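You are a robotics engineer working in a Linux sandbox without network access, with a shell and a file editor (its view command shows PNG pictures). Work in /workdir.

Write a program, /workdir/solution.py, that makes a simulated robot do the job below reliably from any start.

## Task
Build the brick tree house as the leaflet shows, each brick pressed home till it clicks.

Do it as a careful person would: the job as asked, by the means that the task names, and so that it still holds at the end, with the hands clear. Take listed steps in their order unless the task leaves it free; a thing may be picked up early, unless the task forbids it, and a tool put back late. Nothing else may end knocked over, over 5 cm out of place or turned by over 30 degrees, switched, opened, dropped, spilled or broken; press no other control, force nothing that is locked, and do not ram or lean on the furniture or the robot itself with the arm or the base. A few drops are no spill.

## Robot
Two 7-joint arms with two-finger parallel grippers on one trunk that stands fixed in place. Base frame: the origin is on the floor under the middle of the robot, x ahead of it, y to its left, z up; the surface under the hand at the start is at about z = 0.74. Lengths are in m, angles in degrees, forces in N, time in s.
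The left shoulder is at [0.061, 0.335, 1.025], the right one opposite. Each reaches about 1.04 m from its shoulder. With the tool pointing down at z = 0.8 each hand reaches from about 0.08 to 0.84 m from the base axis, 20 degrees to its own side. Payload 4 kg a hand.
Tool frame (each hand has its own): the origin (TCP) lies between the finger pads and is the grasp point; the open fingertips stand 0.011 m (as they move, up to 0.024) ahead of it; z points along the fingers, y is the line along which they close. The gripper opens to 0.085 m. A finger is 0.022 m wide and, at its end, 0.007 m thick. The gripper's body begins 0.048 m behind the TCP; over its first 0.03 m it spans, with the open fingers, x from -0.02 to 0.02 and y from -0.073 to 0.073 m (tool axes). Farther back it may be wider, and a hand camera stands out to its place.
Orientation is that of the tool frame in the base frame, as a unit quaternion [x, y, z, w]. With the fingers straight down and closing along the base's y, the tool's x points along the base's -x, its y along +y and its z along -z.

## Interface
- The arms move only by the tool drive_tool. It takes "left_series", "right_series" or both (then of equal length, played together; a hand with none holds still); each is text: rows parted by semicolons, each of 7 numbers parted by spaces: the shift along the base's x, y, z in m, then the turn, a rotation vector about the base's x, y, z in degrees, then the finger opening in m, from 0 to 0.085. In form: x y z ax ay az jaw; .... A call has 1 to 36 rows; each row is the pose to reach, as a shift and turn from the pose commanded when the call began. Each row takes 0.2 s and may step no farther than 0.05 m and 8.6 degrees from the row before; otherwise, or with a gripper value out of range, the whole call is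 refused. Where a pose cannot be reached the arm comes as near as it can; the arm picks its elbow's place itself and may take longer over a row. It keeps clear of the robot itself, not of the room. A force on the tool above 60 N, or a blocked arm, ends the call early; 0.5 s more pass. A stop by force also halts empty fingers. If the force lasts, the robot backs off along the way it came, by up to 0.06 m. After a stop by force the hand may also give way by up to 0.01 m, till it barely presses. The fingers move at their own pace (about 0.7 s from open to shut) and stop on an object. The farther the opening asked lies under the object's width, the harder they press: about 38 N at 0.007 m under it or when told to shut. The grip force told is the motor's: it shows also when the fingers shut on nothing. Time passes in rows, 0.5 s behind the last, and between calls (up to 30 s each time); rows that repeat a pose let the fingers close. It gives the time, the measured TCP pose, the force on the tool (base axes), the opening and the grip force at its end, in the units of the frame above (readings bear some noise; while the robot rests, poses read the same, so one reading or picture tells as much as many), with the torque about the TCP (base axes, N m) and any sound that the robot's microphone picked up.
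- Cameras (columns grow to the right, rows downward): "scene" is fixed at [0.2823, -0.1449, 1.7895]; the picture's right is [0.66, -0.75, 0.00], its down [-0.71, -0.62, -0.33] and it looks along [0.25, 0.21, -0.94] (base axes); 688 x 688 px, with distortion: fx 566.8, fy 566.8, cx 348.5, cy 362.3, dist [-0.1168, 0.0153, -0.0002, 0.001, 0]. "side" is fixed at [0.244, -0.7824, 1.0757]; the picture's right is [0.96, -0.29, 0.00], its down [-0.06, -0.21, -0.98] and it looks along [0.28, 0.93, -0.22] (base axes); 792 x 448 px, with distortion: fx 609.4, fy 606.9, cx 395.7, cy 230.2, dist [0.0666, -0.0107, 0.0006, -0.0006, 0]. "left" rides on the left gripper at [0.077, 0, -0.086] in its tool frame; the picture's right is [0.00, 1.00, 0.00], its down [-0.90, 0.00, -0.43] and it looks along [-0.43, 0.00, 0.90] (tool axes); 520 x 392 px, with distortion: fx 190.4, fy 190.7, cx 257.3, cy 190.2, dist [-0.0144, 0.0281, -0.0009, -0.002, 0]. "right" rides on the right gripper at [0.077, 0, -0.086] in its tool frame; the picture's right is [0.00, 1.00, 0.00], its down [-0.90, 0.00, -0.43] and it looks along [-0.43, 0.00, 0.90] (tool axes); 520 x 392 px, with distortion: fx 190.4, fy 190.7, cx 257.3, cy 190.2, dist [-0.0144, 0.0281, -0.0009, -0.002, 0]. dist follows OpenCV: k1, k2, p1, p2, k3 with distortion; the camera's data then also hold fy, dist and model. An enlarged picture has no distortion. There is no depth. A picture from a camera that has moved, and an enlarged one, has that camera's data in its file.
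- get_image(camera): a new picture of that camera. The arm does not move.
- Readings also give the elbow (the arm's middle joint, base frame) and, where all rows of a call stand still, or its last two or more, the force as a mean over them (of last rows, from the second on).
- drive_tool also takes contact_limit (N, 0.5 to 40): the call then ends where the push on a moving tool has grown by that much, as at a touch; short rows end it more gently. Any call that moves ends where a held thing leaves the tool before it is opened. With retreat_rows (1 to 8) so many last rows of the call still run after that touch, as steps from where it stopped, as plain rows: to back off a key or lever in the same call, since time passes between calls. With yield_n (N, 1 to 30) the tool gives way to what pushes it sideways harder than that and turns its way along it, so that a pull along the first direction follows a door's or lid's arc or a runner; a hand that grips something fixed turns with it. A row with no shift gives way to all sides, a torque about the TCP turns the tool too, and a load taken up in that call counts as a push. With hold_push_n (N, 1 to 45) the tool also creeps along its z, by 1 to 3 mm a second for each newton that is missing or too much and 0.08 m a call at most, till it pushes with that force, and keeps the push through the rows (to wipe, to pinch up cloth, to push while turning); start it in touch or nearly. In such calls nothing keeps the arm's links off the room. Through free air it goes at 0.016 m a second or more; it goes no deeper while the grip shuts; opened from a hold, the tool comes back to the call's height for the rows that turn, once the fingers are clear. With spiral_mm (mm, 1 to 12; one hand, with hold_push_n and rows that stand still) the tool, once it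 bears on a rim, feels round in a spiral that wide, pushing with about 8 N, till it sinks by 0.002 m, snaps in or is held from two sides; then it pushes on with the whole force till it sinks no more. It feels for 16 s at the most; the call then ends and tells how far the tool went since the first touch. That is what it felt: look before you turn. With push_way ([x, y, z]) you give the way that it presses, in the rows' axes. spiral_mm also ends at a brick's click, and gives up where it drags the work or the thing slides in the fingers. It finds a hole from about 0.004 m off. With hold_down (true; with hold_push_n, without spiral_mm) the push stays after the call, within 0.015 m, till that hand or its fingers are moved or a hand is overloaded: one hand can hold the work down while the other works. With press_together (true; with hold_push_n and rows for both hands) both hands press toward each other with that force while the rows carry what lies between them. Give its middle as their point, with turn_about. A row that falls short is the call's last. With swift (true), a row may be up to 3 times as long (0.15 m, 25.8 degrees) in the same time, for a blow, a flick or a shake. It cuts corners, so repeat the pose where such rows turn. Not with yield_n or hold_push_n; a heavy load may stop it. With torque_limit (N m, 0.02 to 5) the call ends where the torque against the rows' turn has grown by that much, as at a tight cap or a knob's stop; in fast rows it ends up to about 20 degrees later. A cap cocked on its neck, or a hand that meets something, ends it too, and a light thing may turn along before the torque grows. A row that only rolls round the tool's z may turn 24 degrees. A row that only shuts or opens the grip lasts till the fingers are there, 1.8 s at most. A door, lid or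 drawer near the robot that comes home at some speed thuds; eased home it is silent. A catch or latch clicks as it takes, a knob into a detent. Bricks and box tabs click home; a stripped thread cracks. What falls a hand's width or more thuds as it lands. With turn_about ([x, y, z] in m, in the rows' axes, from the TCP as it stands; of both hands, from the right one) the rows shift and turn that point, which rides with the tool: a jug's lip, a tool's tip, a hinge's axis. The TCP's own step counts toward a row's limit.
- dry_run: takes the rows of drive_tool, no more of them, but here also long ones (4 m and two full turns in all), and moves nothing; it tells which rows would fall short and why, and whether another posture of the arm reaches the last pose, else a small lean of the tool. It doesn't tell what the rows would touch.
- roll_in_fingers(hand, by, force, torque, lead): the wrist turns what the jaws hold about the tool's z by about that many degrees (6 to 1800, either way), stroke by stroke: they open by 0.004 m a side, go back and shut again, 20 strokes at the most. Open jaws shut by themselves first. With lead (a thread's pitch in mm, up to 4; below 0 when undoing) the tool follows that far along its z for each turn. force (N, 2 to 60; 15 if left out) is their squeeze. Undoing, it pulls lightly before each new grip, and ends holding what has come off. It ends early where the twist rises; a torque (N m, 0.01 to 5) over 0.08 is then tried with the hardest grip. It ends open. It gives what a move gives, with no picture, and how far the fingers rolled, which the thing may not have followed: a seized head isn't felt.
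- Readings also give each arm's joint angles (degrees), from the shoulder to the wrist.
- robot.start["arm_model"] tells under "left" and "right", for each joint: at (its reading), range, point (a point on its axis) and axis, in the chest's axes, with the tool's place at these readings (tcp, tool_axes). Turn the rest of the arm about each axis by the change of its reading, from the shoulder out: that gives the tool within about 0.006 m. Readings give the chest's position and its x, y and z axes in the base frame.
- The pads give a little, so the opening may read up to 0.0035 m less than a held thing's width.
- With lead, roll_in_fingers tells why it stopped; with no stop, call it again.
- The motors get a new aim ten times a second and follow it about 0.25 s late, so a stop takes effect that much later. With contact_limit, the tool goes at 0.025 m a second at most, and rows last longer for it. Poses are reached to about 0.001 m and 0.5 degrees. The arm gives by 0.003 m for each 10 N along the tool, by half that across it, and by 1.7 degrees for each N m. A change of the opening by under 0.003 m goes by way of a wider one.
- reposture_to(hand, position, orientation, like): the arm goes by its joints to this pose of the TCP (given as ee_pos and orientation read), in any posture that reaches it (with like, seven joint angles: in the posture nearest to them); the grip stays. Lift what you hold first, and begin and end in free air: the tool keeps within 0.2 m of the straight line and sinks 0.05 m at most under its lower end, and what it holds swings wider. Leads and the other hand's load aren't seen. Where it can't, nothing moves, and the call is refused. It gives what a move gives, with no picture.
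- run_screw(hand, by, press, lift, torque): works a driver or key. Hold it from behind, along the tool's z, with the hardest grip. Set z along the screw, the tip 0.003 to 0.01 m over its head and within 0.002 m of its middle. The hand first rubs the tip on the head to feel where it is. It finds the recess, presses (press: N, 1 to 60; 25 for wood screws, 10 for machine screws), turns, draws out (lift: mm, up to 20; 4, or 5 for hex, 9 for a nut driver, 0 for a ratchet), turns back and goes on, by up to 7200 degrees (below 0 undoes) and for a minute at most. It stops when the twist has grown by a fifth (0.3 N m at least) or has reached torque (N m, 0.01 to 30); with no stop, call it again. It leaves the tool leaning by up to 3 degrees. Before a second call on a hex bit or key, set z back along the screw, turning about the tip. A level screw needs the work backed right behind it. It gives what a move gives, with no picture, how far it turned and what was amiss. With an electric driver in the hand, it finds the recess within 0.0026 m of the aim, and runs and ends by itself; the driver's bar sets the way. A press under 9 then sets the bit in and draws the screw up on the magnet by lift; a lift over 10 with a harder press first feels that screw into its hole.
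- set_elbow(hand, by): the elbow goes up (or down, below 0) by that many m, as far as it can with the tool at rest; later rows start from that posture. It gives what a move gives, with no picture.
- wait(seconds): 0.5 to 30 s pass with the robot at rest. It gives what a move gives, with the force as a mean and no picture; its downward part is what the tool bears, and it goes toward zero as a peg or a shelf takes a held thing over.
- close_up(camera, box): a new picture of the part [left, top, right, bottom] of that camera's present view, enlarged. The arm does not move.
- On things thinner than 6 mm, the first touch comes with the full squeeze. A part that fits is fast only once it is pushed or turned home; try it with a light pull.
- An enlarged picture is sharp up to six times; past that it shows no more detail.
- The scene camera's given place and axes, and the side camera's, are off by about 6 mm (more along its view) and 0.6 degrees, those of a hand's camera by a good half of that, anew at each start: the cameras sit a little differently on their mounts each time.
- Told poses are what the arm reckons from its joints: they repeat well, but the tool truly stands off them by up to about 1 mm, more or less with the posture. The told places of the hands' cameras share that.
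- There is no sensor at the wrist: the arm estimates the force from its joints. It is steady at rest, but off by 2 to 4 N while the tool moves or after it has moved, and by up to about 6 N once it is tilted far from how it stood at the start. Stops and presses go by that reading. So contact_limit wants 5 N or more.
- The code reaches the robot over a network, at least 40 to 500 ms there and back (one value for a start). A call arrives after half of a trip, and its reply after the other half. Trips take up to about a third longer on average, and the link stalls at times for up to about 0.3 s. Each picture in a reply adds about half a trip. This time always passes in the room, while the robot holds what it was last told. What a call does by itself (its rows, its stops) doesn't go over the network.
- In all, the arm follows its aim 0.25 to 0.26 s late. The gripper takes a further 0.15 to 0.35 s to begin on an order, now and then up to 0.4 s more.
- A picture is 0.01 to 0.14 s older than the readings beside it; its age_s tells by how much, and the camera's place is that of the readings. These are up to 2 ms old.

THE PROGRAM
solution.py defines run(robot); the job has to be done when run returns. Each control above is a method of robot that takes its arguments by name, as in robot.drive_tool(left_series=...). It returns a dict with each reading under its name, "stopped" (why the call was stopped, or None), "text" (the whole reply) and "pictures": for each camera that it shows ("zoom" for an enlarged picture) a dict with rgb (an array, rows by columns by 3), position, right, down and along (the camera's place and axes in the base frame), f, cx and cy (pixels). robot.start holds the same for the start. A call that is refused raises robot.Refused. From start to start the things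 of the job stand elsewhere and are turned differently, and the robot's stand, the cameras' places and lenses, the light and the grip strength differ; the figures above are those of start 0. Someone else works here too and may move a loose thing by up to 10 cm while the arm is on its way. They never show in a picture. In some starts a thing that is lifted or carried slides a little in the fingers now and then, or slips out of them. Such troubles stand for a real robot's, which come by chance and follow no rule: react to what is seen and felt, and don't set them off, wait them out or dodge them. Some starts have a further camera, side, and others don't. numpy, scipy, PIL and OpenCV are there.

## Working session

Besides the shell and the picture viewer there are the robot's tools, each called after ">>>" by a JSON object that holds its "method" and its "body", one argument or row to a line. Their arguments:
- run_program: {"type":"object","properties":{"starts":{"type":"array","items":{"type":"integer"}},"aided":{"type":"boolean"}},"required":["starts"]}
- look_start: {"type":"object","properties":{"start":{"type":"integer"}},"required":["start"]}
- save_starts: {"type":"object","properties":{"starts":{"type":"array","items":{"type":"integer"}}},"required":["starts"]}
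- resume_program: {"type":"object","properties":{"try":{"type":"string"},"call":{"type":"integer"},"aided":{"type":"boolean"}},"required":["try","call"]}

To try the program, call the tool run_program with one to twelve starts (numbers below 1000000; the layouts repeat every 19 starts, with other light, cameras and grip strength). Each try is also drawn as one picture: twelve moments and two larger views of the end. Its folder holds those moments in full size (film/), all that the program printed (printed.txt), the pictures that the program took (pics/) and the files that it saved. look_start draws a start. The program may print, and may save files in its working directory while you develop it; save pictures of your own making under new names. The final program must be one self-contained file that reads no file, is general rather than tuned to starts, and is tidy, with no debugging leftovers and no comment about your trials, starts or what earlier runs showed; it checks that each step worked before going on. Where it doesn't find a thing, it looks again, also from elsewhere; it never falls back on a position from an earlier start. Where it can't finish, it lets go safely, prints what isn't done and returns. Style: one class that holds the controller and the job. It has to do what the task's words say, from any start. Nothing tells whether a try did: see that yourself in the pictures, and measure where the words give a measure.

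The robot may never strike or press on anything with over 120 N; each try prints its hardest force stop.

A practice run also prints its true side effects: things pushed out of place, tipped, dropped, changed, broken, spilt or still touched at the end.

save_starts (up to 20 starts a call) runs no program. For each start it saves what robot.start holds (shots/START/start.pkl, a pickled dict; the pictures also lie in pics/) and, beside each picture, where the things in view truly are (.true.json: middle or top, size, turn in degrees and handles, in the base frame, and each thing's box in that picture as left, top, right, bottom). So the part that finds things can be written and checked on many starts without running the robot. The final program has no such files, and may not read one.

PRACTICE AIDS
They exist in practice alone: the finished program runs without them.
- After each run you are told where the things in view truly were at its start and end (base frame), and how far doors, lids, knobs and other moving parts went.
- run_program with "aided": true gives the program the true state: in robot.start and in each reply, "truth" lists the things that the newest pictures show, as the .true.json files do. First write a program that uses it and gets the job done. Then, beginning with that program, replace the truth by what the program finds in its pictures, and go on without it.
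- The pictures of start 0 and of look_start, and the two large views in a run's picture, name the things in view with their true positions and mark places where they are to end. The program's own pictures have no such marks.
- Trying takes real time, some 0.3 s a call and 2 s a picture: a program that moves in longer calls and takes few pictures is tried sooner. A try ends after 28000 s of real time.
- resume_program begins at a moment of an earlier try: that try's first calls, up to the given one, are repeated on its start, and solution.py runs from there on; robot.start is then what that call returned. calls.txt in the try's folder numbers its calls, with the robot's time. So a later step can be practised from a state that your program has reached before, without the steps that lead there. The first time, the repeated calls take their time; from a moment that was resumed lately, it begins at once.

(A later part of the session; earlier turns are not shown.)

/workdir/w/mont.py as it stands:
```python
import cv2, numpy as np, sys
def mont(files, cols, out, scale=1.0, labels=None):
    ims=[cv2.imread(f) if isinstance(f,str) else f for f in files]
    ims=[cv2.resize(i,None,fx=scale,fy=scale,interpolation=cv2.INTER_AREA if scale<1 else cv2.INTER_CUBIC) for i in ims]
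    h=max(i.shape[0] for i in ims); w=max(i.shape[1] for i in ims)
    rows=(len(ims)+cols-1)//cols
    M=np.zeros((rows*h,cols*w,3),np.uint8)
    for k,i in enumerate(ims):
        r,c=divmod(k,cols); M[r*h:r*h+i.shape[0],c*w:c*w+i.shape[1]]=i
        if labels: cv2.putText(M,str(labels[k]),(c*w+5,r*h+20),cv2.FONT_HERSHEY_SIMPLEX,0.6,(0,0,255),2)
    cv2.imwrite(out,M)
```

>>> {"method": "run_program", "body": {
  "starts": [0],
  "aided": true
}}

```text
start 0: the program ran to its end; ended at 89 s after 59 calls; force stops 0; side effects: none; picture: runs/005_start0/film.png
truly, at the start (base frame, m): green base plate middle [0.593, 0.019, 0.756], turned -95.0 degrees; brown two-by-two brick middle [0.615, 0.409, 0.763], turned -118.0 degrees; brown two-by-two brick middle [0.521, 0.395, 0.763], turned 26.0 degrees; brown two-by-two brick middle [0.683, -0.064, 0.763], turned -110.0 degrees; brown two-by-two brick middle [0.784, 0.284, 0.763], turned 0.0 degrees; orange two-by-eight building plate middle [0.746, 0.138, 0.756], turned 82.0 degrees; red two-by-four brick middle [0.758, -0.038, 0.763], turned -17.0 degrees; brown two-by-two brick middle [0.826, 0.34, 0.763], turned -21.0 degrees; yellow two-by-two brick middle [0.527, 0.175, 0.763], turned -106.0 degrees; red two-by-two brick middle [0.462, -0.192, 0.752], turned -148.0 degrees; brown two-by-two brick middle [0.462, 0.322, 0.752], turned 13.0 degrees; blue two-by-two sloped brick middle [0.597, 0.162, 0.763], turned -147.0 degrees; blue two-by-two sloped brick middle [0.467, 0.022, 0.757], turned -90.0 degrees; green two-by-six brick middle [0.741, 0.029, 0.763], turned -10.0 degrees; light green two-by-four brick middle [0.569, -0.19, 0.763], turned -140.0 degrees; green two-by-two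 brick middle [0.491, -0.055, 0.763], turned 63.0 degrees
truly, at the end (base frame, m): green base plate middle [0.623, 0.011, 0.756], turned -95.0 degrees; brown two-by-two brick middle [0.608, 0.414, 0.763], turned -118.0 degrees; brown two-by-two brick middle [0.521, 0.395, 0.763], turned 26.0 degrees; brown two-by-two brick middle [0.684, -0.064, 0.763], turned -109.0 degrees; brown two-by-two brick middle [0.784, 0.284, 0.763], turned 0.0 degrees; orange two-by-eight building plate middle [0.746, 0.138, 0.756], turned 82.0 degrees; red two-by-four brick middle [0.758, -0.038, 0.763], turned -17.0 degrees; brown two-by-two brick middle [0.826, 0.34, 0.763], turned -21.0 degrees; yellow two-by-two brick middle [0.527, 0.175, 0.763], turned -106.0 degrees; red two-by-two brick middle [0.462, -0.192, 0.752], turned -148.0 degrees; brown two-by-two brick middle [0.462, 0.322, 0.752], turned 13.0 degrees; blue two-by-two sloped brick middle [0.597, 0.162, 0.763], turned -147.0 degrees; blue two-by-two sloped brick middle [0.467, 0.022, 0.757], turned -90.0 degrees; green two-by-six brick middle [0.741, 0.029, 0.763], turned -10.0 degrees; light green two-by-four brick middle [0.569, -0.19, 0.763], turned -140.0 degrees; green two-by-two brick middle [0.491, -0.055, 0.763], turned 63.0 degrees
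.926, -0.233, -0.289, -0.073] F [-1.1, 1.0, 0.8] T [-0.13, -0.41, 0.05] w 0.0556 0.1 stop: None []
go err [ 0.4 -0.1  0.2] t 72.2 [0.6124, 0.4109, 0.8308] [0.97, -0.244, 0.0, 0.001] F [-2.3, 0.7, -0.1] T [0.03, -0.3, -0.05] w 0.0556 0.0 stop: None []
   TRUTH brown two-by-two brick [0.608, 0.414, 0.763] -118.0 180
   TRUTH brown two-by-two brick [0.521, 0.395, 0.763] 26.0 0
   TRUTH brown two-by-two brick [0.683, -0.064, 0.763] -110.0 0
   TRUTH brown two-by-two brick [0.784, 0.284, 0.763] 0.0 0
   TRUTH brown two-by-two brick [0.826, 0.34, 0.763] -21.0 0
   TRUTH brown two-by-two brick [0.462, 0.322, 0.752] 13.0 0
go err [ 0.2  0.5 -0.8] t 75.7 [0.6122, 0.4115, 0.8298] [-0.424, 0.906, 0.002, 0.002] F [-2.1, 0.5, -0.2] T [-0.09, -0.25, 0.04] w 0.0556 0.1 stop: None []
go err [-0.6 -0.1  0.7] t 79.8 [0.5924, 0.0189, 0.8427] [0.999, -0.044, 0.0, -0.002] F [-1.5, 0.0, -1.5] T [0.12, -0.09, -0.06] w 0.0605 0.0 stop: None []
go err [ 0.2  0.1 -0.2] t 81.0 [0.5932, 0.0191, 0.7918] [0.999, -0.044, 0.002, 0.001] F [-2.6, 1.3, 0.4] T [-0.21, -0.47, -0.03] w 0.0605 0.0 stop: None []
touch err [ 0.4 -0.6 18. ] t 82.6 [0.5934, 0.0184, 0.78] [0.999, -0.045, 0.002, 0.003] F [-2.9, 0.9, 1.1] T [-0.13, -0.4, 0.1] w 0.0605 0.1 stop: stopped in row 1 (left hand): the force on the tool changed by as much as was asked; the commanded pose now lies on the row's line, as far along as the tool got ["stopped in row 1 (left hand): the force on the tool changed by as much as was asked; the commanded pose now lies on the row's line, as far along as the tool got"]
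drag err [-0.   0.5 -4.8] t 85.9 [0.6234, 0.0189, 0.7752] [0.999, -0.04, -0.001, -0.005] F [-2.7, 1.5, 2.7] T [0.08, -0.42, 0.03] w 0.0748 1.0 stop: None []
   TRUTH green base plate [0.622, 0.01, 0.756] -95.0 0
turn err [ 1.3 -0.9  0.5] t 86.8 [0.6247, 0.0175, 0.7805] [0.999, -0.041, 0.001, 0.0] F [-1.6, 1.0, -0.7] T [-0.16, -0.16, -0.09] w 0.0605 0.3 stop: stopped in row 1 (left hand): the held thing left the tool; the commanded pose is now the measured one ['stopped in row 1 (left hand): the held thing left the tool; the commanded pose is now the measured one']
   TRUTH green base plate [0.623, 0.011, 0.756] -95.0 0
go err [-0.2  0.  -0.2] t 88.2 [0.6232, 0.0184, 0.8298] [0.985, -0.174, 0.002, 0.0] F [-2.8, 0.2, -1.8] T [-0.03, -0.51, 0.02] w 0.0605 0.1 stop: None []
go err [-0.3  0.  -0.5] t 89.2 [0.6231, 0.0184, 0.8295] [0.985, -0.173, 0.001, -0.001] F [-2.3, 0.2, -1.7] T [-0.02, -0.44, 0.01] w 0.0605 0.1 stop: None []
```

```bash
cd /workdir; d=$(ls -d runs/* | tail -1); cut -c1-250 $d/printed.txt | grep -v "^left_\|^chest\|right_wrist\|right_grip" | head -90; python3 -c "
import sys,glob; sys.path.insert(0,'w')
from mont import *
f=sorted(glob.glob('$d/pics/*.png'))[4:]; 
g=[x for x in f if cv2.imread(x).shape[0]==392]
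mont(g[:12],4,'w/m1.png',0.9,[x[-12:-4] for x in g])
g=[x for x in f if cv2.imread(x).shape[0]!=392]
mont(g[:9],3,'w/m2.png',0.8,[x[-12:-4] for x in g])
"
```

```text
go err [-0.1 -0.2  0.5] t 3.6 [0.3499, 0.3998, 1.1005] [-0.001, 1.0, 0.0, 0.001] F [-2.5, 0.8, 0.0] T [0.03, -0.42, -0.01] w 0.0853 0.0 stop: None []
clock: 3.6
right_ee_pos: [0.4753, -0.2641, 1.0685]
right_orientation: [-0.001, 1.0, 0.0, 0.001]
right_force: [-0.2, 0.0, 0.3]
right_joint angles: [-35.4, 32.5, -75.9, 82.9, 31.5, 88.4, 141.1]
right_elbow: [0.234, -0.4662, 1.383]
left joints allow a turn about the tool's z of: [50.0, -360.0]
go err [3.9 8.  4.9] t 6.0 [0.4039, -0.392, 0.9849] [-0.529, 0.849, 0.0, 0.002] F [-0.2, 0.4, 1.4] T [-0.02, 0.04, -0.04] w 0.0853 0.1 stop: None []
clock: 6.0
right_ee_pos: [0.4039, -0.392, 0.9849]
right_orientation: [-0.529, 0.849, 0.0, 0.002]
right_force: [-0.2, 0.4, 1.4]
right_joint angles: [-50.4, 74.3, -126.0, 106.7, 61.7, 117.5, 175.3]
right_elbow: [0.3059, -0.6512, 1.143]
right hand out of reach, approached as far as the arm can: row 9 (row 9: joint 6, 7 at its end (1 is at the shoulder); short by 0.01 m and 4.0 degrees)
right joints allow a turn about the tool's z of: [360.0, 0.0]
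go err [2.4 8.  3.9] t 6.8 [0.4024, -0.392, 0.9839] [-0.532, 0.847, -0.001, 0.0] F [0.4, 1.0, 0.4] T [-0.05, 0.03, -0.13] w 0.0853 0.0 stop: None []
still t 8.0 [0.4025, -0.3919, 0.9839] [-0.532, 0.847, -0.001, 0.0] F [0.8, 0.9, 0.0] T [-0.02, 0.13, -0.18] w 0.0853 0.1 stop: None []
still t 9.9 [0.4025, -0.3919, 0.9839] [-0.532, 0.847, -0.001, 0.0] F [0.5, 1.0, -0.1] T [-0.05, 0.12, -0.15] w 0.0451 0.1 stop: None []
still t 11.8 [0.4025, -0.3919, 0.9839] [-0.532, 0.847, -0.001, 0.0] F [0.3, 0.9, -0.1] T [0.02, 0.14, -0.16] w 0.0 30.2 stop: None []
go err [0.3 0.3 0.1] t 14.9 [0.4003, -0.3997, 0.9801] [0.195, 0.981, 0.0, 0.002] F [-0.3, 0.0, 2.5] T [0.06, 0.06, -0.05] w 0.0451 0.0 stop: None []
go err [-0.6 -0.8 -0.6] t 16.7 [0.3494, -0.4008, 1.0994] [0.194, 0.981, 0.001, 0.002] F [0.4, 1.1, 0.2] T [-0.15, 0.08, -0.05] w 0.0451 0.2 stop: None []
go err [ 0.1  0.6 -0.7] t 19.8 [0.5971, 0.1626, 0.8299] [-0.283, 0.959, -0.001, 0.0] F [-1.1, -0.3, 1.0] T [0.17, -0.12, -0.02] w 0.0853 0.0 stop: None []
go err [ 0.  -0.1  0.5] t 23.1 [0.597, 0.1619, 0.8311] [0.879, -0.476, -0.001, 0.003] F [-1.6, 0.0, -0.4] T [-0.01, -0.39, 0.1] w 0.0853 0.0 stop: None []
go err [ 0.  -0.4  0.5] t 26.4 [0.597, 0.1616, 0.8311] [0.959, 0.284, 0.0, -0.001] F [-1.0, 1.4, 0.2] T [-0.17, -0.19, 0.07] w 0.0853 0.1 stop: None []
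go err [-0.4  0.9 -0.4] t 28.9 [0.6146, 0.4099, 0.8602] [0.97, -0.242, -0.001, 0.002] F [-2.9, 0.7, -1.7] T [-0.02, -0.47, -0.12] w 0.0552 0.1 stop: None []
go err [ 0.3 -0.2 -0.5] t 31.1 [0.6153, 0.4088, 0.8401] [0.861, -0.215, 0.447, 0.108] F [-2.5, -1.9, -2.6] T [0.06, -0.23, 0.17] w 0.0552 0.0 stop: None []
tool z [ 0.72326833 -0.38456859 -0.57357644] tool x [ 0.50643793 -0.26927783  0.81915204]
go err [-0.2 -1.   0. ] t 34.8 [0.6054, 0.413, 0.7721] [0.86, -0.214, 0.45, 0.111] F [0.0, -0.2, -1.9] T [0.11, -0.12, -0.11] w 0.0552 0.2 stop: None []
still t 36.4 [0.6054, 0.4134, 0.7734] [0.859, -0.214, 0.451, 0.112] F [-2.6, 0.2, 0.1] T [-0.09, -0.37, -0.21] w 0.0315 37.6 stop: None []
go err [ 0.1 -0.1 -1.3] t 37.6 [0.6151, 0.4089, 0.8393] [0.862, -0.213, 0.446, 0.113] F [-3.0, -1.2, -4.1] T [0.01, -0.33, 0.34] w 0.0315 37.6 stop: None []
go err [0.5 0.4 1.4] t 40.9 [0.6155, 0.4094, 0.842] [0.926, -0.23, -0.291, -0.073] F [-2.8, 1.8, 0.0] T [-0.21, -0.58, 0.04] w 0.0315 37.6 stop: None []
go err [-0.8 -0.9 -1.8] t 42.2 [0.6208, 0.4046, 0.7824] [0.926, -0.231, -0.291, -0.073] F [-2.3, 2.3, 1.1] T [-0.29, -0.64, 0.07] w 0.0315 37.6 stop: None []
go err [-0.3  0.4  9.8] t 43.5 [0.6213, 0.4059, 0.777] [0.926, -0.23, -0.291, -0.073] F [-0.8, 1.4, 0.8] T [-0.12, -0.21, 0.21] w 0.0315 38.3 stop: stopped in row 2 (left hand): the force on the tool changed by as much as was asked; the commanded pos
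still t 44.9 [0.6213, 0.4059, 0.777] [0.926, -0.23, -0.291, -0.073] F [-0.9, 1.3, 0.1] T [-0.11, -0.2, 0.21] w 0.0556 0.1 stop: None []
go err [0.3 0.1 0. ] t 46.1 [0.6153, 0.4091, 0.8406] [0.926, -0.23, -0.29, -0.073] F [-1.1, 1.0, -0.2] T [-0.09, -0.17, -0.07] w 0.0556 0.1 stop: None []
go err [-0.6 -0.1 -0.1] t 47.9 [0.6144, 0.4089, 0.8305] [0.97, -0.243, -0.002, -0.001] F [-1.9, -0.5, -0.3] T [0.23, -0.36, -0.09] w 0.0556 0.0 stop: None []
   TRUTH brown two-by-two brick [0.612, 0.411, 0.767] -118.0 90
   TRUTH brown two-by-two brick [0.521, 0.395, 0.763] 26.0 0
   TRUTH brown two-by-two brick [0.683, -0.064, 0.763] -110.0 0
   TRUTH brown two-by-two brick [0.784, 0.284, 0.763] 0.0 0
   TRUTH brown two-by-two brick [0.826, 0.34, 0.763] -21.0 0
   TRUTH brown two-by-two brick [0.462, 0.322, 0.752] 13.0 0
go err [ 0.5  0.3 -0.1] t 51.4 [0.6155, 0.4093, 0.8305] [-0.423, 0.906, 0.0, 0.0] F [-1.6, 0.0, 0.2] T [0.04, -0.23, -0.06] w 0.0556 0.0 stop: None []
go err [-0.1 -0.2 -0.6] t 55.4 [0.6119, 0.4108, 0.84] [0.862, -0.214, 0.446, 0.113] F [-2.5, -0.1, -3.0] T [-0.1, -0.24, 0.15] w 0.0556 0.1 stop: None []
tool z [ 0.72326833 -0.38456859 -0.57357644] tool x [ 0.50643793 -0.26927783  0.81915204]
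go err [-0.2 -0.5  0.4] t 58.8 [0.6024, 0.4155, 0.7785] [0.86, -0.216, 0.448, 0.11] F [-3.1, -0.6, -2.6] T [0.07, -0.33, 0.12] w 0.0556 0.0 stop: None []
still t 60.4 [0.6024, 0.4153, 0.7785] [0.86, -0.216, 0.448, 0.11] F [-3.5, -0.7, -2.3] T [0.07, -0.3, 0.11] w 0.0315 37.8 stop: None []
go err [0.4 0.7 0.6] t 61.6 [0.6124, 0.4117, 0.8412] [0.859, -0.215, 0.451, 0.11] F [-2.2, 0.3, -3.0] T [-0.1, -0.14, 0.12] w 0.0315 37.9 stop: None []
go err [ 0.  -0.9  0.1] t 65.0 [0.612, 0.4101, 0.8407] [0.926, -0.23, -0.292, -0.07] F [-2.4, 0.6, -0.4] T [-0.05, -0.36, 0.08] w 0.0315 37.3 stop: None []
go err [ 0.2  0.9 -0.4] t 66.3 [0.6188, 0.4084, 0.7838] [0.925, -0.228, -0.293, -0.075] F [-1.8, 0.4, -1.1] T [-0.03, -0.35, 0.1] w 0.0315 37.9 stop: None []
go err [-0.3  0.5  9.3] t 67.6 [0.6183, 0.408, 0.7765] [0.925, -0.228, -0.293, -0.075] F [-3.0, 2.2, 1.9] T [-0.23, -0.57, 0.08] w 0.0315 37.6 stop: stopped in row 1 (left hand): the force on the tool changed by as much as was asked; the commanded po
still t 69.2 [0.6184, 0.408, 0.7765] [0.925, -0.228, -0.293, -0.075] F [-2.4, 1.9, 1.3] T [-0.19, -0.54, 0.06] w 0.0556 0.0 stop: None []
go err [-0.4 -0.4  0.3] t 70.4 [0.6116, 0.4106, 0.8409] [0.926, -0.233, -0.289, -0.073] F [-1.1, 1.0, 0.8] T [-0.13, -0.41, 0.05] w 0.0556 0.1 stop: None []
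go err [ 0.4 -0.1  0.2] t 72.2 [0.6124, 0.4109, 0.8308] [0.97, -0.244, 0.0, 0.001] F [-2.3, 0.7, -0.1] T [0.03, -0.3, -0.05] w 0.0556 0.0 stop: None []
   TRUTH brown two-by-two brick [0.608, 0.414, 0.763] -118.0 180
   TRUTH brown two-by-two brick [0.521, 0.395, 0.763] 26.0 0
   TRUTH brown two-by-two brick [0.683, -0.064, 0.763] -110.0 0
   TRUTH brown two-by-two brick [0.784, 0.284, 0.763] 0.0 0
   TRUTH brown two-by-two brick [0.826, 0.34, 0.763] -21.0 0
   TRUTH brown two-by-two brick [0.462, 0.322, 0.752] 13.0 0
go err [ 0.2  0.5 -0.8] t 75.7 [0.6122, 0.4115, 0.8298] [-0.424, 0.906, 0.002, 0.002] F [-2.1, 0.5, -0.2] T [-0.09, -0.25, 0.04] w 0.0556 0.1 stop: None []
go err [-0.6 -0.1  0.7] t 79.8 [0.5924, 0.0189, 0.8427] [0.999, -0.044, 0.0, -0.002] F [-1.5, 0.0, -1.5] T [0.12, -0.09, -0.06] w 0.0605 0.0 stop: None []
go err [ 0.2  0.1 -0.2] t 81.0 [0.5932, 0.0191, 0.7918] [0.999, -0.044, 0.002, 0.001] F [-2.6, 1.3, 0.4] T [-0.21, -0.47, -0.03] w 0.0605 0.0 stop: None []
touch err [ 0.4 -0.6 18. ] t 82.6 [0.5934, 0.0184, 0.78] [0.999, -0.045, 0.002, 0.003] F [-2.9, 0.9, 1.1] T [-0.13, -0.4, 0.1] w 0.0605 0.1 stop: stopped in row 1 (left hand): the force on the tool changed by as much as was asked; the commanded pose 
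drag err [-0.   0.5 -4.8] t 85.9 [0.6234, 0.0189, 0.7752] [0.999, -0.04, -0.001, -0.005] F [-2.7, 1.5, 2.7] T [0.08, -0.42, 0.03] w 0.0748 1.0 stop: None []
   TRUTH green base plate [0.622, 0.01, 0.756] -95.0 0
turn err [ 1.3 -0.9  0.5] t 86.8 [0.6247, 0.0175, 0.7805] [0.999, -0.041, 0.001, 0.0] F [-1.6, 1.0, -0.7] T [-0.16, -0.16, -0.09] w 0.0605 0.3 stop: stopped in row 1 (left hand): the held thing left the tool; the commanded pose is now the measured on
   TRUTH green base plate [0.623, 0.011, 0.756] -95.0 0
go err [-0.2  0.  -0.2] t 88.2 [0.6232, 0.0184, 0.8298] [0.985, -0.174, 0.002, 0.0] F [-2.8, 0.2, -1.8] T [-0.03, -0.51, 0.02] w 0.0605 0.1 stop: None []
go err [-0.3  0.  -0.5] t 89.2 [0.6231, 0.0184, 0.8295] [0.985, -0.173, 0.001, -0.001] F [-2.3, 0.2, -1.7] T [-0.02, -0.44, 0.01] w 0.0605 0.1 stop: None []
```

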